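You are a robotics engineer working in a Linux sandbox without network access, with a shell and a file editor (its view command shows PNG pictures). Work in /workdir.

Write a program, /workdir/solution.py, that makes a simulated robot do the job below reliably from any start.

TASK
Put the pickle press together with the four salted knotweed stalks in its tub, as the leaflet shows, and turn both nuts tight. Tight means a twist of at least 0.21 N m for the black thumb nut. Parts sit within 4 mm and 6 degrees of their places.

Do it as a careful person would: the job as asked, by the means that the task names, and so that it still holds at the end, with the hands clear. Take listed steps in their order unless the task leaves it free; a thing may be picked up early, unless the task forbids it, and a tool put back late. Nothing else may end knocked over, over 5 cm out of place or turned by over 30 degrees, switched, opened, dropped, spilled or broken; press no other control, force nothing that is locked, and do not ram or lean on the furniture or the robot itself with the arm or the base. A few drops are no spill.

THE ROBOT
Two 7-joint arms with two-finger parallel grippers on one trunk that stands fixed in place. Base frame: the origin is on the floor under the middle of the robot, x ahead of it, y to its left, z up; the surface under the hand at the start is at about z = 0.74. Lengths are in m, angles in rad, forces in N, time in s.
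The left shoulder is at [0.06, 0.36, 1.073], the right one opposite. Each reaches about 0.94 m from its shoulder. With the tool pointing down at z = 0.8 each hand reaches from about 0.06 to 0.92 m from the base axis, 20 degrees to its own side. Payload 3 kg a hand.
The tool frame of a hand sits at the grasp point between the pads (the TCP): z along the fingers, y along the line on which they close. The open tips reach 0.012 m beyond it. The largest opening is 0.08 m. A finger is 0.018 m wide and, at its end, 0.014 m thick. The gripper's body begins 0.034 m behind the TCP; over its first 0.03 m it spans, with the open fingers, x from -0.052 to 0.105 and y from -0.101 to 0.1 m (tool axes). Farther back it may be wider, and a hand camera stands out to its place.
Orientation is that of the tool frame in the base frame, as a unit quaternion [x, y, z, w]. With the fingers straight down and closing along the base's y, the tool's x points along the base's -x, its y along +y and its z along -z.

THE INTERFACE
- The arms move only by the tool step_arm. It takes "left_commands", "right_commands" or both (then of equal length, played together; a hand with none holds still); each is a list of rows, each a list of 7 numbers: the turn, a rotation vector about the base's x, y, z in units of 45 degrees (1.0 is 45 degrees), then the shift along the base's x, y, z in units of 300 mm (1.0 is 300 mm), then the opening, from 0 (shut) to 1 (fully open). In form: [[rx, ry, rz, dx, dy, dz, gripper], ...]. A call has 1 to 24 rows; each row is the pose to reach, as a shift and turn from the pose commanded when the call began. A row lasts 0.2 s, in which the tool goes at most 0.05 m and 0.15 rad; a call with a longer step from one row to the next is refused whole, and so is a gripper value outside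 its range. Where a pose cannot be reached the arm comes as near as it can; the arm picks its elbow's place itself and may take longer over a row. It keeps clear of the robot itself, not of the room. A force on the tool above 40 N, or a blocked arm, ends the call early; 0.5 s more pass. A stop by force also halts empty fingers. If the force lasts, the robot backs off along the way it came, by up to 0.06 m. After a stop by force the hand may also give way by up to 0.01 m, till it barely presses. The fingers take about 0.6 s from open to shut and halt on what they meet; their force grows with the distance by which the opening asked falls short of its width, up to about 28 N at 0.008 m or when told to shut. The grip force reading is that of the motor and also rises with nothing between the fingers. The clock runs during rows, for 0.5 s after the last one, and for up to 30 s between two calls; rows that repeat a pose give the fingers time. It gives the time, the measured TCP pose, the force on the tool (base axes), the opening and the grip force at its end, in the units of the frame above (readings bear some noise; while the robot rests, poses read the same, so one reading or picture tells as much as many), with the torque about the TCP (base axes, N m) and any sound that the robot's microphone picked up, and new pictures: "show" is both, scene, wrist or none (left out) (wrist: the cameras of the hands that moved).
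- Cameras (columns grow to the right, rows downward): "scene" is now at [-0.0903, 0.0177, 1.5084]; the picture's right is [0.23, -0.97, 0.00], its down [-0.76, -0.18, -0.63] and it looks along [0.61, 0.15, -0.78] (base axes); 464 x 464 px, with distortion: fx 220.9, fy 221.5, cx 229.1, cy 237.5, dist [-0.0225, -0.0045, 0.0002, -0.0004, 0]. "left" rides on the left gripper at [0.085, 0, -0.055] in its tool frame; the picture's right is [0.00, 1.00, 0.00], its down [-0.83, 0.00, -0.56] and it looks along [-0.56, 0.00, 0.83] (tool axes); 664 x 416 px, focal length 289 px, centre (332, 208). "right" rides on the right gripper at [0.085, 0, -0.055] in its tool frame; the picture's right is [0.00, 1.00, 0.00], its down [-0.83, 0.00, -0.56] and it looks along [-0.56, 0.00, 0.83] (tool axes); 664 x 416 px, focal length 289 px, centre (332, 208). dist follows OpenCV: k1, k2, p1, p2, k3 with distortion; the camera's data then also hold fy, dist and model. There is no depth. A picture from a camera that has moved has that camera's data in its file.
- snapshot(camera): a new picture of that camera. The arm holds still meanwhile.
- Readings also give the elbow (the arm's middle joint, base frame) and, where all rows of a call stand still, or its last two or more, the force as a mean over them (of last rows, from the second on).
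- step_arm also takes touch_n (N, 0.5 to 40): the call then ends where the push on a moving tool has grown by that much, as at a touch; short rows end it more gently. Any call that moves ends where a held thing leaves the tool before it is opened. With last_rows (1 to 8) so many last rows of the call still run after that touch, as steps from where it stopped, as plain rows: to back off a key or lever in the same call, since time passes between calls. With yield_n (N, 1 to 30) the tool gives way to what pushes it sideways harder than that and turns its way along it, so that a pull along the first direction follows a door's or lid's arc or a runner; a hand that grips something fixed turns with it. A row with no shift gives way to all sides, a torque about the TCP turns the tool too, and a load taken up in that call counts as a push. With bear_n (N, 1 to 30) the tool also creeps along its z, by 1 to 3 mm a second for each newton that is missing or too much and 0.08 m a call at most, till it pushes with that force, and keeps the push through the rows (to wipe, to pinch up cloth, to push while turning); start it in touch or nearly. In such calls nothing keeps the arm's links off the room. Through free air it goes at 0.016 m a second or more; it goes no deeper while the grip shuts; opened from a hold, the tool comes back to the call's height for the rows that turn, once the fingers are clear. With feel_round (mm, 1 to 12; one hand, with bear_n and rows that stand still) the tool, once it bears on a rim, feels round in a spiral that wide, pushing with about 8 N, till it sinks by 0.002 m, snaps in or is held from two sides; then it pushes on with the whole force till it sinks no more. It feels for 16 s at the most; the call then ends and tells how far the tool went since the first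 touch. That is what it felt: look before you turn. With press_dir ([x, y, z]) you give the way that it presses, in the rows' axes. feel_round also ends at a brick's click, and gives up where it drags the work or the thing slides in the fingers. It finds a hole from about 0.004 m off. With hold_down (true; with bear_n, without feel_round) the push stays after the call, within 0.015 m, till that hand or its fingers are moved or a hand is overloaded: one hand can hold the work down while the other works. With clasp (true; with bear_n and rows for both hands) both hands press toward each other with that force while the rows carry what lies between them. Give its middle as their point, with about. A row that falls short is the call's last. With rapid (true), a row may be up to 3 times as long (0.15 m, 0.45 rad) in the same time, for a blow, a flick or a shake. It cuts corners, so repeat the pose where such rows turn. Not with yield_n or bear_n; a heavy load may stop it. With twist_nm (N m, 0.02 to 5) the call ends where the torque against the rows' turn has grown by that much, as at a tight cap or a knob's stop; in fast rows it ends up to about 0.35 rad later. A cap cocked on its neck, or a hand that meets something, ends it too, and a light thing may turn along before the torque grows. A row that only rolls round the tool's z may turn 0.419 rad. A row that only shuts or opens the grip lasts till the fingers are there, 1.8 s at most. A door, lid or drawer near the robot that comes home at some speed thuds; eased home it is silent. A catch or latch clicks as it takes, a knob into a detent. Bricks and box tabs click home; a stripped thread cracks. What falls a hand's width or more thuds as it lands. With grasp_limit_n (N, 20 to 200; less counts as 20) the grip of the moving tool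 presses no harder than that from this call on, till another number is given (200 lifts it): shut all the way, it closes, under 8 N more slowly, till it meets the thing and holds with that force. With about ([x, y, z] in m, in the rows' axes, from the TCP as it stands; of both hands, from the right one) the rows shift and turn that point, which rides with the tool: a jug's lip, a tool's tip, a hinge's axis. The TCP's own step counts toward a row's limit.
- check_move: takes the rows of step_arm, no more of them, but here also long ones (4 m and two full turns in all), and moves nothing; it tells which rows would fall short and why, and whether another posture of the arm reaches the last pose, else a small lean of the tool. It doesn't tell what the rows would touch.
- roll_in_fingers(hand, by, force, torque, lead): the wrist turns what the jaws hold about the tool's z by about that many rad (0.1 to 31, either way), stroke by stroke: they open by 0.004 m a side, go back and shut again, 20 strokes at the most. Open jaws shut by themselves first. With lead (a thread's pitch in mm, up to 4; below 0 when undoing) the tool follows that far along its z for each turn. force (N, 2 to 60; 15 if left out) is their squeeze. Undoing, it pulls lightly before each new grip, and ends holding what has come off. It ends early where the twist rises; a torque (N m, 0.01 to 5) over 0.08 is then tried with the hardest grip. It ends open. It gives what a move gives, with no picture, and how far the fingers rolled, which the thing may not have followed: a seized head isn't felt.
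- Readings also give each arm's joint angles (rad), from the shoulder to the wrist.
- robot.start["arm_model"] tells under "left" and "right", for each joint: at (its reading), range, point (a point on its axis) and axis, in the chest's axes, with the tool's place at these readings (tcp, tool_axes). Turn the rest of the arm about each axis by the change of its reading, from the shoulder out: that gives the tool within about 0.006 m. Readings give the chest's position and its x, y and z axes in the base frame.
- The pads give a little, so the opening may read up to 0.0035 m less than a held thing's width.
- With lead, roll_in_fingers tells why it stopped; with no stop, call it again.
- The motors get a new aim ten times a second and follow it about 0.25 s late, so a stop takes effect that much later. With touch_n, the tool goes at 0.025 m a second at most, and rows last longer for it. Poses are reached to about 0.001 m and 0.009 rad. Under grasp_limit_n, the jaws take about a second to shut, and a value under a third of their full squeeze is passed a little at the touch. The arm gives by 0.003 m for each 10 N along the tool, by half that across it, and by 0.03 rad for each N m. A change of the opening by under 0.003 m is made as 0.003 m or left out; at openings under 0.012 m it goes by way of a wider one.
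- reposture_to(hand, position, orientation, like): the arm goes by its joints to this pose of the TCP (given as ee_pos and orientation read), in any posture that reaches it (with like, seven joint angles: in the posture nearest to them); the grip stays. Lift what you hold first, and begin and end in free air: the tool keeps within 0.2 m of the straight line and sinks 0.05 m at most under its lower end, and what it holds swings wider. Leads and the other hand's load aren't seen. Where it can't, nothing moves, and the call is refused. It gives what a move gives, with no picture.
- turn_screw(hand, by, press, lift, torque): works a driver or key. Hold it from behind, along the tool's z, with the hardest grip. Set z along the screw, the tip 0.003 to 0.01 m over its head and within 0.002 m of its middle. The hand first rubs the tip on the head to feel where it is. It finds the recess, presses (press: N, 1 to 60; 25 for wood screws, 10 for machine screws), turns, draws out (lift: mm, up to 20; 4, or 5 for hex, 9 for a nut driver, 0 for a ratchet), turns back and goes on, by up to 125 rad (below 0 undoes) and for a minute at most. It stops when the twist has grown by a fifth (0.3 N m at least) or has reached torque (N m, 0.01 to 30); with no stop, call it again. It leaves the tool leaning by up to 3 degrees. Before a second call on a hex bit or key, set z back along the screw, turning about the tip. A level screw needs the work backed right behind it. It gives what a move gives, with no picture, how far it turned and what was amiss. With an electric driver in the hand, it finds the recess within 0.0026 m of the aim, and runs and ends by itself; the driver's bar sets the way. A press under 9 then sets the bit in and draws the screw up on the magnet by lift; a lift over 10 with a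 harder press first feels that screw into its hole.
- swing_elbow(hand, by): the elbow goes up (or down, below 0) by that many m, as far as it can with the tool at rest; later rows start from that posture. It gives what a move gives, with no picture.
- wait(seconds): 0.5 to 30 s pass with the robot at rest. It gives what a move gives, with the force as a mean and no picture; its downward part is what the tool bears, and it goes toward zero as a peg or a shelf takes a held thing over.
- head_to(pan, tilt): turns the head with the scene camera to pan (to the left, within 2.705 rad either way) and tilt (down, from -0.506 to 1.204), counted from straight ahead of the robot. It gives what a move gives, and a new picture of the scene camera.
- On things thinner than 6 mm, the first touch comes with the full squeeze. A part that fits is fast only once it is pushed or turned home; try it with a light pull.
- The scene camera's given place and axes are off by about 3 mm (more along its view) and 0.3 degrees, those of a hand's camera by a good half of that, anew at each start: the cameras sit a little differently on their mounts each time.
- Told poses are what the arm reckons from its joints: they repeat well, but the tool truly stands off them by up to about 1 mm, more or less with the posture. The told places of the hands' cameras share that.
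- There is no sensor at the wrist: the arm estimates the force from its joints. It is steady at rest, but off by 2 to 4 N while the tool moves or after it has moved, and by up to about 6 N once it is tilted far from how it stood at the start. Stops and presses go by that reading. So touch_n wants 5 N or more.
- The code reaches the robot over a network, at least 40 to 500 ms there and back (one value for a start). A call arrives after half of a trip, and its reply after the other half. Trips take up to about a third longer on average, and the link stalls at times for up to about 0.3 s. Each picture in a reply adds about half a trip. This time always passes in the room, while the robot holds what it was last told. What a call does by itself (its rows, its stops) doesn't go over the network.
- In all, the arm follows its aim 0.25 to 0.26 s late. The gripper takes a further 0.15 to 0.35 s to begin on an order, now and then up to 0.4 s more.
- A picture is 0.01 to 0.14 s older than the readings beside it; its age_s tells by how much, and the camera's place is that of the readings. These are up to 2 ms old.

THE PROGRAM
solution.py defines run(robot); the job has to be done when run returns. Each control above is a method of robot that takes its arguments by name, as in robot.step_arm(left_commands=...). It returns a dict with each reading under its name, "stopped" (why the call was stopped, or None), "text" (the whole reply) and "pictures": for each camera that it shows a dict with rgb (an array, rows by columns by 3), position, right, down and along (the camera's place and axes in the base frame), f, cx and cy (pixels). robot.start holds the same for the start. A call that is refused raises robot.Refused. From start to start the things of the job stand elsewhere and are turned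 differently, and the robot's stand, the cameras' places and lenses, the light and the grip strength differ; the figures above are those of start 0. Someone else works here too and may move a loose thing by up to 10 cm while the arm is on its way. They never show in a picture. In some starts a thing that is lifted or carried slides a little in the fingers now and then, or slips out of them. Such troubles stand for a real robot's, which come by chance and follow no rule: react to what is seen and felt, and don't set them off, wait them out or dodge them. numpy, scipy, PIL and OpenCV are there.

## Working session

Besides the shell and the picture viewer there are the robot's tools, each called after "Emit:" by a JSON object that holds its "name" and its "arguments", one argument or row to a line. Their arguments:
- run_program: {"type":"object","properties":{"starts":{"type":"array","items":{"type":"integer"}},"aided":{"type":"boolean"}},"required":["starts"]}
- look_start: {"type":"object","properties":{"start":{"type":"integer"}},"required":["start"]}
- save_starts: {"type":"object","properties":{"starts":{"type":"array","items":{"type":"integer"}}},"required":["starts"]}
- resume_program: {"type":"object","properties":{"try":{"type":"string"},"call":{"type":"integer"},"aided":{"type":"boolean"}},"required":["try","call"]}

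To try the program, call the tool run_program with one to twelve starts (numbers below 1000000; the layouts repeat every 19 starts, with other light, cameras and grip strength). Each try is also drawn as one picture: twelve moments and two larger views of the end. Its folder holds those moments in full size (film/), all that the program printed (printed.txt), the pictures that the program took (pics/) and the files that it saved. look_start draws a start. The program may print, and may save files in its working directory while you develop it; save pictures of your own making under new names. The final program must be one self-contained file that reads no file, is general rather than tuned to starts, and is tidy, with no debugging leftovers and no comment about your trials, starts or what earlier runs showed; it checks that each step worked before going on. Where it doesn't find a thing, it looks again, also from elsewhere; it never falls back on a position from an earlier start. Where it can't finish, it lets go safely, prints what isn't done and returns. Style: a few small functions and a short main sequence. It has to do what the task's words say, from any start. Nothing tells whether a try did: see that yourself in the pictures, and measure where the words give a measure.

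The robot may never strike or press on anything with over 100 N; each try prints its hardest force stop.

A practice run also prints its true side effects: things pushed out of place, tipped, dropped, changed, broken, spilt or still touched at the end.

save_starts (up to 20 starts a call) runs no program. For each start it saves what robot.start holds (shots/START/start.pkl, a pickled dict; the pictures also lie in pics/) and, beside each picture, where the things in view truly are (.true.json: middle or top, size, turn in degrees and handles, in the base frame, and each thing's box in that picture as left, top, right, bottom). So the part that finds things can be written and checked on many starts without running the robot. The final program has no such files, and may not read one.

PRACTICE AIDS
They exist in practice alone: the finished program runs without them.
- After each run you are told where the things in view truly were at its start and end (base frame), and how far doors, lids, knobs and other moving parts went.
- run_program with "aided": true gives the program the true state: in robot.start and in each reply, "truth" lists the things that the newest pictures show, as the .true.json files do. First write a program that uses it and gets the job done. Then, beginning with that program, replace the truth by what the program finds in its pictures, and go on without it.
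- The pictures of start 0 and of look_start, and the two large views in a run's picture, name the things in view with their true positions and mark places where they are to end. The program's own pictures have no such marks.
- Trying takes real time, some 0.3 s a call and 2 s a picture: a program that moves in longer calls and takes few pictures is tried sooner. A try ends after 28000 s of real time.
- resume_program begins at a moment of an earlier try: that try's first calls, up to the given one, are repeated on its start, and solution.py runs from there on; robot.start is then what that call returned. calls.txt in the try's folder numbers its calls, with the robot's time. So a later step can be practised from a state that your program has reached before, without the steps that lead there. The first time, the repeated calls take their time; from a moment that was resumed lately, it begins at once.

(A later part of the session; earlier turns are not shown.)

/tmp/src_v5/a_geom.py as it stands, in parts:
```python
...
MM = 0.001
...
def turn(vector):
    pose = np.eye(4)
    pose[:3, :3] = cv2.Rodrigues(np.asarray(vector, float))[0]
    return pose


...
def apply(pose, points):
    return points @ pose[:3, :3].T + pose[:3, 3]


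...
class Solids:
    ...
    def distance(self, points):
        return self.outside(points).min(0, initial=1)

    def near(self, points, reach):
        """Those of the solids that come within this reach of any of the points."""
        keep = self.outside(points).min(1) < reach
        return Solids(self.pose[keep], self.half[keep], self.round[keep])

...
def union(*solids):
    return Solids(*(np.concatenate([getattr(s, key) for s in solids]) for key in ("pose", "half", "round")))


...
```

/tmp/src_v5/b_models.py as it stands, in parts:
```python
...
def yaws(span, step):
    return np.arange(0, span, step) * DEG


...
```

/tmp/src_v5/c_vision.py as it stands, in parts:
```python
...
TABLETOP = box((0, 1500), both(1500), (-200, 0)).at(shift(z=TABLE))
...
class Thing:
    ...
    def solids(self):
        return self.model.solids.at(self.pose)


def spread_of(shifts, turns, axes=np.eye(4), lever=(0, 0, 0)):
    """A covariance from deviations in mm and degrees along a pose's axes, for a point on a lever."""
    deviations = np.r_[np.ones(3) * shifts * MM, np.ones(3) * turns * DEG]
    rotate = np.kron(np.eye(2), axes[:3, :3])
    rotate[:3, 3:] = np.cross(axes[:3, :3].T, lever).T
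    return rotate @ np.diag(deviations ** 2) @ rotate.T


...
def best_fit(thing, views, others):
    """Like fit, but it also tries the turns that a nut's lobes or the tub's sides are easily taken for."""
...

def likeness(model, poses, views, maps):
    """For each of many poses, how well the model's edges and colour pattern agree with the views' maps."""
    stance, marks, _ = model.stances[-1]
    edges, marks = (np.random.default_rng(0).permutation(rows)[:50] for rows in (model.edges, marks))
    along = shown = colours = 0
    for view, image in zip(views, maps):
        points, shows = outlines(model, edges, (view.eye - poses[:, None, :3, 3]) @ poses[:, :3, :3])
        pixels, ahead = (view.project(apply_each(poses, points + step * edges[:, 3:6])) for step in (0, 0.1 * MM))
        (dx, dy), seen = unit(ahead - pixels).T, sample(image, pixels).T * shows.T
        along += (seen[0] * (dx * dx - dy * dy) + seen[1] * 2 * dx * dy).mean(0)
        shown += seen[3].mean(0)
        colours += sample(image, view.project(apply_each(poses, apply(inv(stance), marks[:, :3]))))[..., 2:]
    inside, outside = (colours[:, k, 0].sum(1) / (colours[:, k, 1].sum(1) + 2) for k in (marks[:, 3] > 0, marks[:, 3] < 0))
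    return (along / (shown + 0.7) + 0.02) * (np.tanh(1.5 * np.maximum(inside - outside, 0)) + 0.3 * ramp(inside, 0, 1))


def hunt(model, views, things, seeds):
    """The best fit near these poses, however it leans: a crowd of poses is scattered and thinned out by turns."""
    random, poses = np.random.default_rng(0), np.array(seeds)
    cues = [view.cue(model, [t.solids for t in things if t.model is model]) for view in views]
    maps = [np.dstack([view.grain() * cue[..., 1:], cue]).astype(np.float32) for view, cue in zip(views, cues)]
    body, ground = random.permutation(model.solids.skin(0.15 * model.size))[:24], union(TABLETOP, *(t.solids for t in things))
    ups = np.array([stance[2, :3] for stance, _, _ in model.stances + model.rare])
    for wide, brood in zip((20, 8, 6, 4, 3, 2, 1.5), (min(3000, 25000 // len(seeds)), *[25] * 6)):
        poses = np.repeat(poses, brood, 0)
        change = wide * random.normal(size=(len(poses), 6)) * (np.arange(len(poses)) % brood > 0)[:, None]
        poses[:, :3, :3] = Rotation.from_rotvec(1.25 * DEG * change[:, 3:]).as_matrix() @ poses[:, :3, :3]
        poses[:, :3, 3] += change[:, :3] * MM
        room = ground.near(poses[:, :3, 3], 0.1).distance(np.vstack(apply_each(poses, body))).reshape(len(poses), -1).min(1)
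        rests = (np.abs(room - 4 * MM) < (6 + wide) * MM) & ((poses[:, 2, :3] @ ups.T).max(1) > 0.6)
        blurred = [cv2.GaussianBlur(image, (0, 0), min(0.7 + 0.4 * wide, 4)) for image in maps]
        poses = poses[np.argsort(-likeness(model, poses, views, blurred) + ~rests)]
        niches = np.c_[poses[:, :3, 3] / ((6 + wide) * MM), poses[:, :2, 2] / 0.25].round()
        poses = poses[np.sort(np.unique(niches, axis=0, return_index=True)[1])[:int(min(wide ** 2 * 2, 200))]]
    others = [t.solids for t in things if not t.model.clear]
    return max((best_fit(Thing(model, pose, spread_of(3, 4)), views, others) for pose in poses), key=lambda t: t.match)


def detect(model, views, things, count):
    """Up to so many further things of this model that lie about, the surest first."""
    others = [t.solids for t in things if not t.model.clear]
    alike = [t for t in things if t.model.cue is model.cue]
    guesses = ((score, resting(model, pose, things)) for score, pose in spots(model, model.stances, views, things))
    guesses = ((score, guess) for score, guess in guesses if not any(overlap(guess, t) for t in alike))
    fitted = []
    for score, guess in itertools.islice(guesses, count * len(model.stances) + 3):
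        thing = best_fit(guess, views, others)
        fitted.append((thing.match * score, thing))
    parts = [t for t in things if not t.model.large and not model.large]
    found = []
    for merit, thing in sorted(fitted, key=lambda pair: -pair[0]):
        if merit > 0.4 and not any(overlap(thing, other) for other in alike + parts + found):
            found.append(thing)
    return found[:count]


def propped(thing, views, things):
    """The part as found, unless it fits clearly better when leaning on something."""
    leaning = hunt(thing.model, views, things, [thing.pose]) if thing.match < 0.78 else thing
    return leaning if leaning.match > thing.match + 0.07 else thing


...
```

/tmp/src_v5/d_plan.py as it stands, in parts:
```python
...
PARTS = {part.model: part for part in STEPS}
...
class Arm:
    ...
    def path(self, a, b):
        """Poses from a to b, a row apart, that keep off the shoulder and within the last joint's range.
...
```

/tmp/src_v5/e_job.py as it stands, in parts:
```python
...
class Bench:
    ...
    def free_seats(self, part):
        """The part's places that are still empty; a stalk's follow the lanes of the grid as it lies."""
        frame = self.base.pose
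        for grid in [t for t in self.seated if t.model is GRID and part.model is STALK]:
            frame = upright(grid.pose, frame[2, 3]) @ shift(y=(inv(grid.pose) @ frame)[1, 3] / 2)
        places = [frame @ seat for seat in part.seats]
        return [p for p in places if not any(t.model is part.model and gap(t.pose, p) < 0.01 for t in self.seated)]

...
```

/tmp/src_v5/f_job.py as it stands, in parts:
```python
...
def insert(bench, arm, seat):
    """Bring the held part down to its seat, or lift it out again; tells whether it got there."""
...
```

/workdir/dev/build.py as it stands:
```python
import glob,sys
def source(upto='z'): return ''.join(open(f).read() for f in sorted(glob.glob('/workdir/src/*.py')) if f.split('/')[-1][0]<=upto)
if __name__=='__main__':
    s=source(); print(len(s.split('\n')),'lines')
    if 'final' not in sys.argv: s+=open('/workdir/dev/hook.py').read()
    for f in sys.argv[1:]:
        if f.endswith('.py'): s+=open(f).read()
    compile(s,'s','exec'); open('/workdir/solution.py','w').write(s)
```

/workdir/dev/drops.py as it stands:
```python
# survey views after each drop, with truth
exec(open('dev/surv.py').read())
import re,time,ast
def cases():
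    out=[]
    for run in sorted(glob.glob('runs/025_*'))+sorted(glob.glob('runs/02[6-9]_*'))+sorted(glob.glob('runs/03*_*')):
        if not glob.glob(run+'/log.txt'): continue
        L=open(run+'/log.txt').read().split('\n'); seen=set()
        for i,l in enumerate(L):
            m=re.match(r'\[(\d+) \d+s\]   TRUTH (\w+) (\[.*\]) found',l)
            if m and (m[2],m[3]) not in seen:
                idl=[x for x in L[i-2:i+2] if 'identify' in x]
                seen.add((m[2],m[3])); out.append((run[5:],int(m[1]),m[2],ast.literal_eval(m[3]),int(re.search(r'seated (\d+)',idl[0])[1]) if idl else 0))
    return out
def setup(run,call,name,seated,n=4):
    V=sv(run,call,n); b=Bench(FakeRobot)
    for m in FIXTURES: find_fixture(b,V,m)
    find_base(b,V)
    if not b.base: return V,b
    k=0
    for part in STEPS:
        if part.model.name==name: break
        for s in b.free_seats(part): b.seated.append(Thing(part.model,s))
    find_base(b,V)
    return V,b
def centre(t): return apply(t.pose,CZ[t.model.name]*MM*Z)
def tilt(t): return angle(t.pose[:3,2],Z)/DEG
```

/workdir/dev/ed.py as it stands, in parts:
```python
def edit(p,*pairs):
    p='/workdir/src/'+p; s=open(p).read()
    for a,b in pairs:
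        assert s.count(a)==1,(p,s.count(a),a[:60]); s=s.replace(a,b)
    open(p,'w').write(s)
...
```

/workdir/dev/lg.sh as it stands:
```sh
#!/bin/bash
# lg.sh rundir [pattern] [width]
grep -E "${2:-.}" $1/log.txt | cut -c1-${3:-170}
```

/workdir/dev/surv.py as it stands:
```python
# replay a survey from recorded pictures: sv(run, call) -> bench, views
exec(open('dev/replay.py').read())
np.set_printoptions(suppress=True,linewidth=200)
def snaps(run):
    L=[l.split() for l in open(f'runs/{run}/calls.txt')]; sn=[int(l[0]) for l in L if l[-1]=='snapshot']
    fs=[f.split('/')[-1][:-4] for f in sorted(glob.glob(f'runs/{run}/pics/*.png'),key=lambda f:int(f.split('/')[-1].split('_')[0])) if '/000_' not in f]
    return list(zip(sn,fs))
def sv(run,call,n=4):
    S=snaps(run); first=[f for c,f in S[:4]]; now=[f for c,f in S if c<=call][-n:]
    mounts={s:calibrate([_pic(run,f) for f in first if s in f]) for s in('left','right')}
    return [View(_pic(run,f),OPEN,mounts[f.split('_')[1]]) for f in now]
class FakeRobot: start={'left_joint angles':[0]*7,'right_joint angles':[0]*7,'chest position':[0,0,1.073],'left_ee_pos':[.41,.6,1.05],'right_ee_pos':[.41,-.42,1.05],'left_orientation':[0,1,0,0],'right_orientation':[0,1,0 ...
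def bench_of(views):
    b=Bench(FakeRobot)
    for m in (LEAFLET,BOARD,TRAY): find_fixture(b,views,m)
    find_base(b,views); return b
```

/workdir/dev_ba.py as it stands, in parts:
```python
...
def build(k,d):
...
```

```bash
cd /workdir && dev/lg.sh runs/034_start56 'PICK tub|TROUBLE|tub|identify|SET DOWN|lead_in|insert' 200 | head -60
```

```text
[8 6s]  propped tub 0.76->0.84 d[ 3.6  0.2 -6.7] r[-0.6 -3.4 -1.5] err[ 2.5 -0.2 -0.6] yaw155 err[ 4.8  0.3 -7.2] yaw155
[8 6s] identify True lea0.74 pic0.68 fit0.93 pla0.90 bar0.82 gri0.89 tub0.84 sta0.77 sta0.78 sta0.79 sta0.80 nut0.88 nut0.77 sle0.88 sle0.85 seated 0 | tuberr[ 4.8  0.3 -7.2] yaw155 sleeveerr[ 1.  -0.
[10 23s] PICK tub left at [0.696 0.317 0.739] g[5] cost 0.6 lean 2,0
[13 26s]  refit tub m0.66/0.55 d[-1.1 -1.5  1.1] r[-0.2  0.9  2.4] err[ 4.1 -1.1 -6.1] yaw155
[21 36s]  refit tub held m0.51/0.77 d[0.1 4.7 1.4] r[ 5.2 -0.   0.1] err[ 0.  -1.6 -7.2] yaw88
[23 38s]  refit tub held m0.74/0.79 d[-0.   0.1 -0.1] r[ 0.1  0.1 -0. ] err[ 0.4 -2.2 -7.4] yaw88
[32 45s]  lead_in True d[-0.9  0.4  1.1] r[ 0.3 -0.1 -0.2]
[32 45s]  insert True d[-0.9  0.4  1.2] r[ 0.3 -0.1 -0.2]
[36 49s]  refit tub m0.58/0.70 d[0.8 1.  5. ] r[2.4 0.7 0.7] err[ 0.3 -1.  -2. ] yaw87
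[36 49s] TROUBLE the tub does not seem to sit in its place
[46 63s]  recheck tub m0.54/0.84 d[-1.6  2.2  6.4] r[ 3.6  3.3 -0.3] err[ 0.2 -0.9 -0.8] yaw87
[46 63s] identify True lea0.76 pic0.69 fit0.94 tub0.84 pla0.90 bar0.88 gri0.92 sta0.82 sta0.82 sta0.80 sta0.80 nut0.88 nut0.79 sle0.87 sle0.82 seated 0 | 
[48 73s] PICK tub right at [ 0.534 -0.053  0.766] g[0] cost 0.3 lean 5,0
[51 78s]  refit tub m0.85 d[-0.1  0.5  0.1] r[ 0.3  0.6 -0.1] err[ 0.3 -0.5 -0.7] yaw87
[56 84s] TROUBLE the tub slipped out of the fingers
[68 100s]  propped tub 0.66->0.85 d[-2.4 -0.5  2.9] r[0.5 3.3 0.6] err[ 1.1  0.4 -4.5] yaw87 err[ 0.  -0.4 -1.7] yaw87
[68 100s] identify True lea0.80 pic0.69 fit0.93 pla0.89 bar0.86 gri0.93 tub0.85 sta0.87 sta0.86 sta0.79 sta0.77 nut0.88 nut0.78 sle0.90 sle0.83 seated 0 | 
[70 114s] PICK tub right at [ 0.533 -0.054  0.762] g[0] cost 0.3 lean 4,0
[73 118s]  refit tub m0.86 d[-0.1 -0.5  0.2] r[-0.1  0.6 -0. ] err[ 0.1 -0.8 -1.5] yaw87
[78 125s] TROUBLE the tub slipped out of the fingers
[88 139s]  propped tub 0.63->0.78 d[-2.1 -1.   3.2] r[0.2 4.1 1.3] err[ 1.3 -0.  -4.3] yaw87 err[ 0.9 -1.1 -1.2] yaw87
[88 139s] identify True lea0.75 pic0.69 fit0.93 pla0.90 bar0.85 gri0.91 tub0.78 sta0.83 sta0.79 sta0.80 sta0.78 nut0.88 nut0.76 sle0.87 sle0.76 seated 0 | 
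[90 158s] PICK tub right at [ 0.526 -0.055  0.762] g[0] cost 0.3 lean 4,0
[93 162s]  refit tub m0.87 d[-1.   0.5  0.1] r[ 0.1  0.6 -0. ] err[ 0.  -0.7 -1.1] yaw87
[101 170s]  refit tub held m0.85 d[-0.  -0.3 -0.1] r[-0.3  0.1 -0.1] err[ 0.2 -0.6 -0.8] yaw88
[103 172s]  refit tub held m0.84 d[-0.1 -0.1 -0.5] r[-0.3  0.2 -0.1] err[ 0.3 -0.5 -1.1] yaw88
[113 181s]  lead_in True d[-0.7  0.3 -0.5] r[-0.1  0.2 -0.2]
[113 181s]  insert True d[-0.8  0.  -0.6] r[-0.1  0.2 -0.2]
[117 184s]  refit tub m0.89 d[ 0.7 -0.3  0.2] r[ 0.3 -0.1 -0.4] err[-0.1 -0.3  0.2] yaw88
[143 216s]  lead_in True d[ 0.7 -0.3  0.2] r[ 0.  -0.  -0.2]
[143 216s]  insert True d[ 0.8 -0.1  0.2] r[ 0.  -0.  -0.2]
[166 240s]  insert True d[ 0.1 -0.8 28.9] r[0.1 0.1 0.2]
[170 244s] TROUBLE the stalk does not seem to sit in its place
[180 256s] identify True lea0.78 pic0.73 fit0.92 pla0.90 bar0.81 sta0.84 sta0.82 sta0.80 nut0.87 nut0.77 sle0.85 sle0.80 seated 3 | 
[199 285s]  insert True d[ 0.4 -0.5 31.4] r[-0.1  0.1  0.1]
[219 308s]  insert True d[-0.3  0.5 30.5] r[-0.3  0.1  0.2]
[240 333s]  insert True d[-0.  -0.  31.3] r[0.2 0.3 0.1]
[269 364s]  lead_in True d[ 0.6 -0.5  0.8] r[-0.  -0.  -0.1]
[269 364s]  insert True d[ 0.6 -0.5  0.8] r[-0.  -0.  -0.1]
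[326 424s]  insert False d[ -2.6  -0.  102.2] r[ 0.1 -0.   0.1]
[334 433s]  insert True d[-0.2  0.5  3.3] r[-0.1  0.1  0.2]
[355 456s]  insert True d[ 0.2 -0.1  1.1] r[ 0.  -0.3  0. ]
[379 482s]  insert True d[ 0.6 -1.2  0.5] r[-0.1 -0.3  0.1]
[399 501s]  insert True d[0.  0.3 0.1] r[-0.   0.2 -0.3]
[419 523s]  insert True d[-0.3  0.3 -0. ] r[ 0.1 -0.3  0.1]
```

```bash
cd /workdir && cat dev/t_drop.py; echo ------; cat dev/t_first.py; echo ------; cat dev/ed.py; ls runs | tail -40 | tr '\n' ' '; ls shots | tr '\n' ' '; grep -h propped runs/03[0-4]*/log.txt runs/029*/log.txt runs/028*/log.txt | cut -c1-170
```

```text
exec(open('dev/drops.py').read())
import sys
_p=propped
def propped(t,V,T):
    t0=time.time(); r=_p(t,V,T)
    if t.match<0.78: print(f'   prop {t.model.name} {t.match:.2f}->{r.match:.2f} {apart(t.pose,r.pose)*1e3:.0f}mm {time.time()-t0:.1f}s',end='')
    return r
for run,call,name,T,seated in cases()[int(sys.argv[1])::2]:
    S=snaps(run); k=[i for i,(c,f) in enumerate(S) if c<=call][-1]
    n=4
    while n<8 and k-n>=0 and S[k-n+1][0]-S[k-n][0]<=4 and S[k-n][0]-S[k-n-1][0]<=4 and S[k-n][1].split('_')[1]!=S[k-n-1][1].split('_')[1]: n+=2
    V,b=setup(run,call,name,0,4); M=MOD[name]; t0=time.time()
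    for s in b.free_seats(PARTS[M]):
        if any(np.linalg.norm(apply(s,CZ[name]*MM*Z)-t[0])<0.005 for t in T): b.seated.append(Thing(M,s))
    print(run[-6:],call,name,end=':'); find_parts(b,V,True)
    F=[t for t in b.loose if t.model is M]
    print(f' {time.time()-t0:.0f}s',[(round(min(np.linalg.norm(centre(t)-x[0]) for x in T)*1e3),round(t.match,2)) for t in F],[m.name for m in COUNTS if b.missing(m)],flush=True)
------
exec(open('dev/drops.py').read())
import sys
_p=propped
def propped(t,V,T):
    r=_p(t,V,T)
    if t.match<0.78: print(f' {t.model.name[:3]}{t.match:.2f}'+(f'->{r.match:.2f} {_dd(t.pose,r.pose)}' if r is not t else ''),end='')
    return r
def _dd(a,b): return f"d{((b[:3,3]-a[:3,3])*1e3).round(1)} r{(rotvec(a,b)/DEG).round(1)}"
for run in sorted(r[5:] for r in glob.glob('runs/0*_*') if r[5:8] in('019','021','024','025'))[int(sys.argv[1])::2]:
    V=sv(run,snaps(run)[3][0],4); b=bench_of(V); print(run,end=':'); find_parts(b,V,False); print('',[m.name for m in COUNTS if b.missing(m)],flush=True)
------
def edit(p,*pairs):
    p='/workdir/src/'+p; s=open(p).read()
    for a,b in pairs:
        assert s.count(a)==1,(p,s.count(a),a[:60]); s=s.replace(a,b)
    open(p,'w').write(s)
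def swap(p,start,end,new):
    p='/workdir/src/'+p; s=open(p).read(); a=s.index(start); b=s.index(end,a) if end else len(s); open(p,'w').write(s[:a]+new+s[b:])
026_start9 027_start13 028_start37 028_start38 028_start42 028_start43 028_start44 028_start45 028_start46 028_start47 028_start48 028_start49 029_start50 029_start51 029_start52 029_start53 029_start54 029_start55 029_start58 029_start59 029_start60 029_start61 029_start67 029_start74 030_start51 031_start45 032_start49 033_start49 034_start51 034_start56 034_start57 034_start62 034_start63 034_start64 034_start65 034_start66 034_start68 034_start69 034_start70 034_start71 0 1 10 11 12 13 14 15 16 17 18 2 3 4 5 6 7 8 9 [44 80s]  propped stalk 0.71->0.86 d[-0.4 -1.3 -3.9] r[-4.  -8.7  0.5] err[ 2.6 -0.9  0.8] yaw-90 err[ 2.2 -2.2 -3.1] yaw-90
[8 6s]  propped tub 0.76->0.84 d[ 3.6  0.2 -6.7] r[-0.6 -3.4 -1.5] err[ 2.5 -0.2 -0.6] yaw155 err[ 4.8  0.3 -7.2] yaw155
[8 6s]  propped stalk 0.71->0.80 d[ 0.7 -0.1 -1.8] r[  8.2 -29.9   0.1] err[ 1.1 -1.1 -1.1] yaw-75 err[ 1.9 -1.2 -2.9] yaw-75
[8 6s]  propped sleeve 0.77->0.85 d[ 0.4  0.5 -2.8] r[-0.1 -0.  61.4] err[ 0.6 -0.8 -0.8] yaw-68 err[ 1.  -0.3 -3.6] yaw-68
[68 100s]  propped tub 0.66->0.85 d[-2.4 -0.5  2.9] r[0.5 3.3 0.6] err[ 1.1  0.4 -4.5] yaw87 err[ 0.  -0.4 -1.7] yaw87
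[88 139s]  propped tub 0.63->0.78 d[-2.1 -1.   3.2] r[0.2 4.1 1.3] err[ 1.3 -0.  -4.3] yaw87 err[ 0.9 -1.1 -1.2] yaw87
[8 9s]  propped nut 0.71->0.81 d[ 0.1 -0.2 -1.1] r[-0.2 -0.2  0.2] err[-0.7 -1.2  0.3] yaw-2 err[-0.6 -1.3 -0.8] yaw-2
[170 293s]  propped plate 0.78->0.89 d[ 0.5 -0.4 -1. ] r[-0.   0.1 -0.2] err[-0.7 -1.6 -0.6] yaw160 err[-0.1 -1.9 -1.6] yaw160
[8 6s]  propped stalk 0.75->0.88 d[-0.2 -0.2  1. ] r[ 4.7 -2.5  0.2] err[0.4 1.  0.3] yaw-29 err[0.3 0.9 1.4] yaw-29
[270 371s]  propped nut 0.75->0.83 d[-0.1 -0.3  0.7] r[-0.5  0.6 -1.5] err[-0.2  0.1  0.6] yaw-103 err[-0.3 -0.1  1.4] yaw-103
[8 6s]  propped stalk 0.78->0.87 d[-0.4 -0.7 -2.1] r[-0.6  0.9  1. ] err[ 0.4 -0.   0.3] yaw-90 err[-0.  -0.7 -1.8] yaw-90
[8 6s]  propped sleeve 0.72->0.90 d[-12.1   3.5  22.1] r[-30.6 -32.6  -3. ] err[-2.  -0.6  0.4] yaw-83 err[-14.1   2.9  22.5] yaw-83
[217 243s]  propped sleeve 0.71->0.86 d[-12.7   3.4  20.1] r[-34.3 -33.3  -2.7] err[-0.8 -0.6  0.4] yaw-83 err[-13.5   2.9  20.5] yaw-83
[231 266s]  propped sleeve 0.69->0.87 d[-10.4   2.9  19.3] r[-35.9 -33.9  -5.9] err[-2.3 -0.8  0.4] yaw-83 err[-12.7   2.1  19.6] yaw-83
[246 293s]  propped sleeve 0.70->0.86 d[1.6 1.4 4.4] r[-32.8 -24.8  -1.4] err[-1.3 -0.7  0.4] yaw-83 err[0.4 0.6 4.8] yaw-83
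[8 7s]  propped stalk 0.65->0.75 d[-0.2 -0.1  1.4] r[-0.1 -3.4 -0.1] err[-0.4  0.1  0.3] yaw-92 err[-0.6  0.   1.7] yaw-92
[8 7s]  propped plate 0.70->0.78 d[1.2 3.2 8.7] r[ 6.5  1.2 -0.4] err[0.1 0.4 0.1] yaw9 err[1.7 1.5 8.7] yaw9
[12 11s]  propped stalk 0.76->0.87 d[-0.4 -0.3  1.2] r[-15.2  -1.   -0.9] err[-0.8  0.3  0.3] yaw0 err[-1.2  0.   1.5] yaw0
[12 12s]  propped stalk 0.63->0.70 d[-0.6  1.1  2.5] r[  1.4 -11.9  -0.6] err[ 0.1 -0.7  0.2] yaw-91 err[-0.5  0.4  2.7] yaw-91
[12 11s]  propped sleeve 0.72->0.96 d[ 5.2  1.8 -1.8] r[  2.4 -12.7 -13.4] err[-4.1 -1.  -2.1] yaw170 err[ 1.   0.8 -3.9] yaw170
```

```bash
cd /workdir && cat dev/drops.py; ls runs | cut -c1-3 | uniq -c | tr '\n' ' '; (python3 dev/t_drop.py 0 > /tmp/td0.txt 2>&1 & python3 dev/t_drop.py 1 > /tmp/td1.txt 2>&1; wait); cat /tmp/td0.txt /tmp/td1.txt | cut -c1-200
```

```text
# survey views after each drop, with truth
exec(open('dev/surv.py').read())
import re,time,ast
def cases():
    out=[]
    for run in sorted(glob.glob('runs/025_*'))+sorted(glob.glob('runs/02[6-9]_*'))+sorted(glob.glob('runs/03*_*')):
        if not glob.glob(run+'/log.txt'): continue
        L=open(run+'/log.txt').read().split('\n'); seen=set()
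        for i,l in enumerate(L):
            m=re.match(r'\[(\d+) \d+s\]   TRUTH (\w+) (\[.*\]) found',l)
            if m and (m[2],m[3]) not in seen:
                idl=[x for x in L[i-2:i+2] if 'identify' in x]
                seen.add((m[2],m[3])); out.append((run[5:],int(m[1]),m[2],ast.literal_eval(m[3]),int(re.search(r'seated (\d+)',idl[0])[1]) if idl else 0))
    return out
def setup(run,call,name,seated,n=4):
    V=sv(run,call,n); b=Bench(FakeRobot)
    for m in FIXTURES: find_fixture(b,V,m)
    find_base(b,V)
    if not b.base: return V,b
    k=0
    for part in STEPS:
        if part.model.name==name: break
        for s in b.free_seats(part): b.seated.append(Thing(part.model,s))
    find_base(b,V)
    return V,b
def centre(t): return apply(t.pose,CZ[t.model.name]*MM*Z)
def tilt(t): return angle(t.pose[:3,2],Z)/DEG
      1 002       1 003       1 004       1 005       1 006      12 007       7 008       2 009       1 010       4 011      12 012       1 013       1 014       1 015       1 016       1 017       1 018       4 019       1 020      10 021       1 022       1 023       6 024       8 025       8 026       1 027      10 028      12 029       1 030       1 031       1 032       1 033      12 034 start0 39 tub:   prop tub 0.63->0.82 23mm 2.1s   prop nut 0.68->0.68 0mm 2.2s   prop sleeve 0.74->0.74 0mm 1.9s 19s [(3, np.float64(0.82))] ['stalk']
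start0 240 stalk:   prop nut 0.65->0.65 0mm 2.0s   prop sleeve 0.71->0.71 0mm 2.1s 7s [(2, np.float64(0.86))] []
start0 364 sleeve:   prop nut 0.68->0.68 0mm 2.4s 5s [(1, np.float64(0.86))] []
start1 193 tub:   prop bar 0.71->0.78 1mm 1.9s   prop sleeve 0.75->0.75 0mm 1.4s 40s [] []
start1 361 bar:   prop bar 0.77->0.77 0mm 1.8s 4s [(1, np.float64(0.77))] []
start2 38 tub:   prop tub 0.58->0.76 9mm 1.9s   prop stalk 0.77->0.77 0mm 2.0s 8s [(1, np.float64(0.76))] []
start2 124 grid:   prop grid 0.62->0.95 19mm 1.8s   prop stalk 0.75->0.75 0mm 1.7s 7s [(1, np.float64(0.95))] ['stalk']
start2 239 stalk:   prop stalk 0.77->0.86 10mm 2.3s   prop stalk 0.69->0.69 0mm 2.6s 14s [(2, np.float64(0.86)), (1, np.float64(0.69)), (1, np.float64(0.82))] []
start3 202 stalk: 3s [(1, np.float64(0.87))] []
start4 39 tub:   prop plate 0.71->0.92 2mm 2.1s 23s [(1, np.float64(0.8))] ['stalk']
start4 213 stalk:   prop stalk 0.70->0.70 0mm 1.7s   prop stalk 0.67->0.67 0mm 1.7s 6s [(0, np.float64(0.87)), (1, np.float64(0.87)), (1, np.float64(0.7)), (0, np.float64(0.67))] []
start4 394 sleeve: 3s [(1, np.float64(0.91)), (3, np.float64(0.84))] []
start4 508 nut: 1s [(1, np.float64(0.84)), (1, np.float64(0.85))] []
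start5 166 stalk:   prop bar 0.75->0.75 0mm 1.7s 5s [(0, np.float64(0.86)), (0, np.float64(0.85)), (1, np.float64(0.83))] []
start5 395 bar:   prop bar 0.63->0.72 14mm 2.4s   prop nut 0.77->0.77 0mm 2.8s 7s [(4, np.float64(0.72))] []
start7 68 grid:   prop grid 0.69->0.93 31mm 2.1s 7s [(1, np.float64(0.93))] []
tart10 134 stalk:   prop sleeve 0.77->0.77 0mm 1.8s 5s [(1, np.float64(0.87)), (0, np.float64(0.88)), (0, np.float64(0.87))] []
tart10 201 stalk: 11s [(2, np.float64(0.9)), (0, np.float64(0.84))] []
tart11 124 grid:   prop stalk 0.76->0.76 0mm 2.2s 20s [] []
Traceback (most recent call last):
  File "/workdir/dev/t_drop.py", line 13, in <module>
    for s in b.free_seats(PARTS[M]):
             ~~~~~~~~~~~~^^^^^^^^^^
  File "<string>", line 1096, in free_seats
AttributeError: 'NoneType' object has no attribute 'pose'
start0 107 grid:   prop nut 0.67->0.67 0mm 2.1s   prop sleeve 0.69->0.69 0mm 1.9s 8s [(4, np.float64(0.82))] []
start0 286 plate:   prop plate 0.75->0.75 0mm 2.5s   prop nut 0.66->0.66 0mm 2.5s   prop sleeve 0.70->0.70 0mm 2.4s 11s [(1, np.float64(0.75))] []
start1 39 tub:   prop plate 0.75->0.83 2mm 1.9s   prop bar 0.71->0.79 1mm 1.9s   prop tub 0.52->0.86 24mm 2.2s 25s [(3, np.float64(0.86))] []
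start1 312 sleeve:   prop bar 0.75->0.75 0mm 2.1s 5s [(1, np.float64(0.88))] []
start1 407 nut: 1s [(1, np.float64(0.89)), (1, np.float64(0.88))] []
start2 96 grid:   prop stalk 0.73->0.73 0mm 2.5s   prop nut 0.78->0.78 0mm 1.6s 8s [(1, np.float64(0.96))] []
start2 191 stalk: 3s [(1, np.float64(0.92)), (2, np.float64(0.85)), (1, np.float64(0.79)), (1, np.float64(0.83))] []
start3 96 stalk: 3s [(2, np.float64(0.91)), (2, np.float64(0.91)), (2, np.float64(0.88)), (1, np.float64(0.84))] []
start3 230 stalk: 3s [(2, np.float64(0.8))] []
start4 129 tub:   prop tub 0.55->0.75 6mm 1.8s   prop stalk 0.72->0.72 0mm 1.8s   prop stalk 0.71->0.71 0mm 2.4s 10s [(3, np.float64(0.75))] []
start4 276 stalk:   prop stalk 0.72->0.72 0mm 2.1s 5s [(0, np.float64(0.86)), (1, np.float64(0.86)), (1, np.float64(0.72))] []
start4 440 sleeve: 11s [(5, np.float64(0.92))] []
start5 90 grid:   prop nut 0.76->0.76 0mm 2.1s 6s [(1, np.float64(0.96))] []
start5 348 sleeve:   prop nut 0.77->0.77 0mm 2.2s   prop sleeve 0.75->0.75 0mm 2.7s 7s [(1, np.float64(0.75))] []
start6 184 plate: 13s [(1, np.float64(0.78))] []
start7 105 grid: 13s [(1, np.float64(0.7))] []
tart10 162 stalk: 8s [(1, np.float64(0.85)), (0, np.float64(0.82))] []
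tart10 240 stalk:   prop sleeve 0.75->0.75 0mm 2.1s 23s [(0, np.float64(0.85)), (31, np.float64(0.88))] []
tart11 152 stalk: 4s [(1, np.float64(0.83))] []
Traceback (most recent call last):
  File "/workdir/dev/t_drop.py", line 13, in <module>
    for s in b.free_seats(PARTS[M]):
             ~~~~~~~~~~~~^^^^^^^^^^
  File "<string>", line 1096, in free_seats
AttributeError: 'NoneType' object has no attribute 'pose'
```

```bash
cd /workdir && cat > /tmp/e.py <<'EOF'
exec(open('dev/ed.py').read())
edit('c_vision.py',
('''def likeness(model, poses, views, maps):''','''def steady(thing, things):
    """Whether the thing is borne on every side of its middle, and sinks into nothing."""
    skin = apply(thing.pose, thing.model.solids.skin(0.1 * thing.model.size))
    room = union(TABLETOP, *(t.solids for t in things)).near(skin, 0.01).distance(skin)
    sides = ((skin - skin.mean(0)) @ turn(a * Z)[:3, 0] > 0 for a in yaws(360, 45))
    return all(abs(room[side].min()) < 3.5 * MM for side in sides)


def likeness(model, poses, views, maps):'''),
('''    return max((best_fit(Thing(model, pose, spread_of(3, 4)), views, others) for pose in poses), key=lambda t: t.match)
''','''    fits = (best_fit(Thing(model, pose, spread_of(3, 4)), views, others) for pose in poses)
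    return max(fits, key=lambda t: t.match + 0.1 * steady(t, things))
'''),
('''    return leaning if leaning.match > thing.match + 0.07 else thing''',
 '''    return leaning if leaning.match > thing.match + (0.07 if steady(leaning, things) else 0.25) else thing'''),
('''    parts = [t for t in things if not t.model.large and not model.large]
''','''    parts = [] if model.large else [t for t in things if not t.model.large]
'''))
EOF
python3 /tmp/e.py
cp /tmp/td0.txt /tmp/td0_old.txt; cp /tmp/td1.txt /tmp/td1_old.txt
python3 - <<'EOF'
s=open('/workdir/dev/t_drop.py').read()
s=s.replace("{time.time()-t0:.1f}s',end='')","{\"S\" if _st[-1] else \"U\"}',end='')").replace("_p=propped","_p=propped; _s=steady; _st=[0]\ndef steady(t,T):\n    _st.append(_s(t,T)); return _st[-1]").replace("    for s in b.free_seats(PARTS[M]):","    if not b.base: continue\n    for s in b.free_seats(PARTS[M]):").replace("round(t.match,2)","float(round(t.match,2))")
open('/workdir/dev/t_drop.py','w').write(s)
EOF
(python3 dev/t_drop.py 0 > /tmp/td0.txt 2>&1 & python3 dev/t_drop.py 1 > /tmp/td1.txt 2>&1; wait); cat /tmp/td0.txt /tmp/td1.txt | cut -c1-180
```

```text
start0 39 tub:   prop tub 0.63->0.63 0mm U   prop nut 0.68->0.68 0mm S   prop sleeve 0.74->0.74 0mm S 17s [(17, 0.63)] ['stalk']
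start0 240 stalk:   prop nut 0.65->0.65 0mm U   prop sleeve 0.71->0.71 0mm U 9s [(2, 0.86)] []
start0 364 sleeve:   prop nut 0.68->0.68 0mm S 5s [(1, 0.86)] []
start1 193 tub:   prop bar 0.71->0.78 1mm S   prop sleeve 0.75->0.75 0mm S 34s [] []
start1 361 bar:   prop bar 0.77->0.77 0mm S 4s [(1, 0.77)] []
start2 38 tub:   prop tub 0.58->0.76 9mm S   prop stalk 0.77->0.77 0mm S 9s [(1, 0.76)] []
start2 124 grid:   prop grid 0.62->0.94 18mm S   prop stalk 0.75->0.75 0mm S 8s [(2, 0.94)] ['stalk']
start2 239 stalk:   prop stalk 0.77->0.86 10mm S   prop stalk 0.69->0.69 0mm S 12s [(2, 0.86), (1, 0.69), (1, 0.82)] []
start3 202 stalk: 2s [(1, 0.87)] []
start4 39 tub:   prop plate 0.71->0.92 2mm S 22s [(1, 0.8)] ['stalk']
start4 213 stalk:   prop stalk 0.70->0.70 0mm S   prop stalk 0.67->0.67 0mm S 6s [(0, 0.87), (1, 0.87), (1, 0.7), (0, 0.67)] []
start4 394 sleeve: 2s [(1, 0.91), (3, 0.84)] []
start4 508 nut: 2s [(1, 0.84), (1, 0.85)] []
start5 166 stalk:   prop bar 0.75->0.75 0mm S 5s [(0, 0.86), (0, 0.85), (1, 0.83)] []
start5 395 bar:   prop bar 0.63->0.72 14mm S   prop nut 0.77->0.77 0mm S 7s [(4, 0.72)] []
start7 68 grid:   prop grid 0.69->0.93 31mm S 7s [(1, 0.93)] []
tart10 134 stalk:   prop sleeve 0.77->0.77 0mm S 5s [(1, 0.87), (0, 0.88), (0, 0.87)] []
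tart10 201 stalk: 10s [(2, 0.9), (0, 0.84)] []
tart11 124 grid:   prop stalk 0.76->0.76 0mm S 23s [] []
tart12 70 grid:   prop plate 0.77->0.77 0mm S   prop stalk 0.71->0.71 0mm S 24s [] ['grid']
tart13 182 stalk: 7s [(1, 0.8), (2, 0.76)] []
tart14 170 stalk:   prop nut 0.67->0.67 0mm S 7s [(2, 0.83), (1, 0.84)] []
tart14 382 sleeve:   prop nut 0.71->0.71 0mm S 6s [(2, 0.94)] []
tart15 131 stalk: 4s [(1, 0.83), (1, 0.81), (1, 0.82), (1, 0.78)] []
start8 167 stalk: 3s [(1, 0.96), (1, 0.81)] []
start9 95 stalk:   prop nut 0.75->0.75 0mm S 13s [(1, 0.93), (1, 0.92), (2, 0.83), (2, 0.77)] []
start9 225 stalk:   prop nut 0.77->0.77 0mm S 13s [(9, 0.76)] []
start0 107 grid:   prop nut 0.67->0.67 0mm S   prop sleeve 0.69->0.69 0mm U 10s [(4, 0.82)] []
start0 286 plate:   prop plate 0.75->0.75 0mm S   prop nut 0.66->0.66 0mm U   prop sleeve 0.70->0.70 0mm U 10s [(1, 0.75)] []
start1 39 tub:   prop plate 0.75->0.83 2mm S   prop bar 0.71->0.79 1mm S   prop tub 0.52->0.86 24mm U 26s [(3, 0.86)] []
start1 312 sleeve:   prop bar 0.75->0.75 0mm S 5s [(1, 0.88)] []
start1 407 nut: 2s [(1, 0.89), (1, 0.88)] []
start2 96 grid:   prop stalk 0.73->0.73 0mm S   prop nut 0.78->0.78 0mm S 8s [(1, 0.96)] []
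start2 191 stalk: 3s [(1, 0.92), (2, 0.85), (1, 0.79), (1, 0.83)] []
start3 96 stalk: 3s [(2, 0.91), (2, 0.91), (2, 0.88), (1, 0.84)] []
start3 230 stalk: 3s [(2, 0.8)] []
start4 129 tub:   prop tub 0.55->0.75 6mm S   prop stalk 0.72->0.72 0mm S   prop stalk 0.71->0.71 0mm S 9s [(3, 0.75)] []
start4 276 stalk:   prop stalk 0.72->0.72 0mm S 4s [(0, 0.86), (1, 0.86), (1, 0.72)] []
start4 440 sleeve: 8s [(5, 0.92)] []
start5 90 grid:   prop nut 0.76->0.76 0mm S 5s [(1, 0.96)] []
start5 348 sleeve:   prop nut 0.77->0.77 0mm S   prop sleeve 0.75->0.75 0mm S 7s [(1, 0.75)] []
start6 184 plate: 10s [(1, 0.78)] []
start7 105 grid: 12s [(1, 0.7)] []
tart10 162 stalk: 9s [(1, 0.85), (0, 0.82)] []
tart10 240 stalk:   prop sleeve 0.75->0.75 0mm S 20s [(0, 0.85), (31, 0.88)] []
tart11 152 stalk: 3s [(1, 0.83)] []
tart13 98 stalk:   prop stalk 0.77->0.77 0mm S 12s [(1, 0.81), (1, 0.82), (1, 0.77), (28, 0.76)] []
tart13 353 sleeve:   prop sleeve 0.75->0.75 0mm S 5s [(1, 0.75)] []
tart14 68 grid:   prop stalk 0.75->0.75 0mm S   prop stalk 0.73->0.73 0mm S   prop nut 0.68->0.68 0mm S 13s [(1, 0.94)] []
tart14 269 sleeve:   prop nut 0.70->0.70 0mm S 6s [(1, 0.89), (3, 0.84)] []
tart15 66 grid: 13s [(1, 0.9)] []
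start8 139 stalk:   prop stalk 0.75->0.75 0mm S 5s [(2, 0.9), (1, 0.75)] []
start8 207 stalk: 3s [(1, 0.96), (3, 0.81)] []
start9 158 stalk:   prop stalk 0.76->0.85 4mm S   prop nut 0.76->0.76 0mm S 17s [(2, 0.82), (2, 0.85), (2, 0.81)] []
```

```bash
cd /workdir && cat > /tmp/e.py <<'EOF'
exec(open('dev/ed.py').read())
edit('c_vision.py',
('''    return leaning if leaning.match > thing.match + (0.07 if steady(leaning, things) else 0.25) else thing''',
'''    better = leaning.match > thing.match + 0.07 and (thing.match < 0.66 or steady(leaning, things))
    return leaning if better else thing'''))
EOF
python3 /tmp/e.py
sed -i "s/in('019','021','024','025')/in('034','029')/" dev/t_first.py
sed -i "s/V=sv(run,snaps(run)\[3\]\[0\],4)/V=sv(run,snaps(run)[3][0],4)/" dev/t_first.py
(python3 dev/t_first.py 0 > /tmp/tf0.txt 2>&1 & python3 dev/t_first.py 1 > /tmp/tf1.txt 2>&1; wait); cat /tmp/tf0.txt /tmp/tf1.txt | cut -c1-220
```

```text
029_start50: sta0.65->0.75 d[-0.2 -0.1  1.4] r[-0.1 -3.4 -0.1] []
029_start52: sta0.76 sta0.76 nut0.77 []
029_start54: pla0.70 sta0.72 sta0.66 []
029_start58: []
029_start60: []
029_start67: tub0.77 []
034_start51: sta0.77 sta0.77 sta0.77 []
034_start57: sle0.73 []
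034_start63: sta0.77 sta0.74 nut0.71->0.81 d[ 0.1 -0.2 -1.1] r[-0.2 -0.2  0.2] []
034_start65: []
034_start68: []
034_start70: sta0.78->0.87 d[-0.4 -0.7 -2.1] r[-0.6  0.9  1. ] []
029_start51: sta0.77 []
029_start53: []
029_start55: sta0.77 []
029_start59: sta0.75 []
029_start61: []
029_start74: []
034_start56: tub0.76 sta0.77 sta0.71->0.80 d[ 0.7 -0.1 -1.8] r[  8.2 -29.9   0.1] nut0.77 sle0.77->0.85 d[ 0.4  0.5 -2.8] r[-0.1 -0.  61.4] []
034_start62: sle0.68 []
034_start64: []
034_start66: sta0.75->0.88 d[-0.2 -0.2  1. ] r[ 4.7 -2.5  0.2] []
034_start69: []
034_start71: sle0.72 []
```

```bash
cd /workdir && awk 'length>120 {print FILENAME":"FNR": "$0}' src/*.py; python3 - <<'EOF'
import re,sys,ast,collections
sys.path.insert(0,'/workdir/dev')
import build
s=build.source(); t=ast.parse(s)
names=collections.Counter(re.findall(r'[A-Za-z_]\w*',s))
defs=[]
for n in ast.walk(t):
    if isinstance(n,(ast.FunctionDef,ast.ClassDef)): defs.append(n.name)
    if isinstance(n,ast.Name) and isinstance(n.ctx,ast.Store): defs.append(n.id)
    if isinstance(n,ast.alias): defs.append(n.asname or n.name)
    if isinstance(n,ast.arg): defs.append(n.arg)
print([d for d in set(defs) if names[d]<2])
for f in ast.walk(t):
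    if isinstance(f,ast.FunctionDef):
        st={n.id for n in ast.walk(f) if isinstance(n,ast.Name) and isinstance(n.ctx,ast.Store)}|{a.arg for a in f.args.args}
        ld={n.id for n in ast.walk(f) if isinstance(n,ast.Name) and isinstance(n.ctx,ast.Load)}
        u=st-ld-{'_','self'}
        if u: print(f.name,u)
print(sorted([(f.end_lineno-f.lineno+1,f.name) for f in ast.walk(t) if isinstance(f,ast.FunctionDef)])[-8:])
EOF
```

```text
src/b_models.py:120:               + [ring(3.8, 114.8, x, 8) for x in both(ROD_X)] + [posts(0, 0, (25, 113), 3.8, 16, x) for x in both(ROD_X)]),
src/b_models.py:163:     np.vstack([ring(r, s * z) for r, z in ((10.4, 30.2), (4.4, 30.8)) for s in (-1, 1)] + [posts(0, 0, both(29), 10.5, 16)]),
src/b_models.py:176:     np.vstack([ring(15.9, z, 0, 36, 0.9) for z in (8, 16)] + [ring(r, z) for r, z in ((4, 17.2), (8.3, 17.2), (9.3, 0), (4, 0))]),
src/c_vision.py:94:         spots = pixels[:, None] + steps[:, None] * across[:, None] + np.arange(-2, 3)[:, None, None, None] * along[:, None]
src/c_vision.py:240:                 sums[int(weight < 0)] += np.float32(abs(weight)) * plan(round(z, 3))[i:i + sums.shape[1], j:j + sums.shape[2]]
src/c_vision.py:308:     inside, outside = (colours[:, k, 0].sum(1) / (colours[:, k, 1].sum(1) + 2) for k in (marks[:, 3] > 0, marks[:, 3] < 0))
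src/c_vision.py:317:     body, ground = random.permutation(model.solids.skin(0.15 * model.size))[:24], union(TABLETOP, *(t.solids for t in things))
src/c_vision.py:324:         room = ground.near(poses[:, :3, 3], 0.1).distance(np.vstack(apply_each(poses, body))).reshape(len(poses), -1).min(1)
src/d_plan.py:201:         costs = [(self.strain(tool, yaw_now), pose) for tool, pose in zip(tools, poses) if -tool[2, 2] > np.cos(steepest)]
src/e_job.py:64:                 as_seen = {GRID: upright(thing.pose, seat[2, 3]), NUT: shift(*seat[:3, 3]) @ turn(heading(thing.pose) * Z)}
src/f_job.py:54:     """For each way to put a part down, the best first: its poses on the table or a board, well away from other things."""
src/f_job.py:245:     part, grip, solids = arm.held.part, Grip(inv(arm.held.pose), arm.held.width, arm.held.opening, 0), bench.obstacles(arm)
src/f_job.py:272:             if all(crowding(start @ grip.pose, grip.opening, later.obstacles(arm, thing)) > 2 for arm, grip, start in takes):
['run']
wood {'yellow', 'light'}
pine {'light'}
green {'light'}
bamboo {'light'}
white {'red'}
black {'red'}
coarse {'steps'}
[(19, 'place'), (21, 'fit'), (21, 'hunt'), (22, 'plans'), (23, 'coarse'), (24, 'lead_in'), (26, 'pick'), (28, 'spots')]
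```

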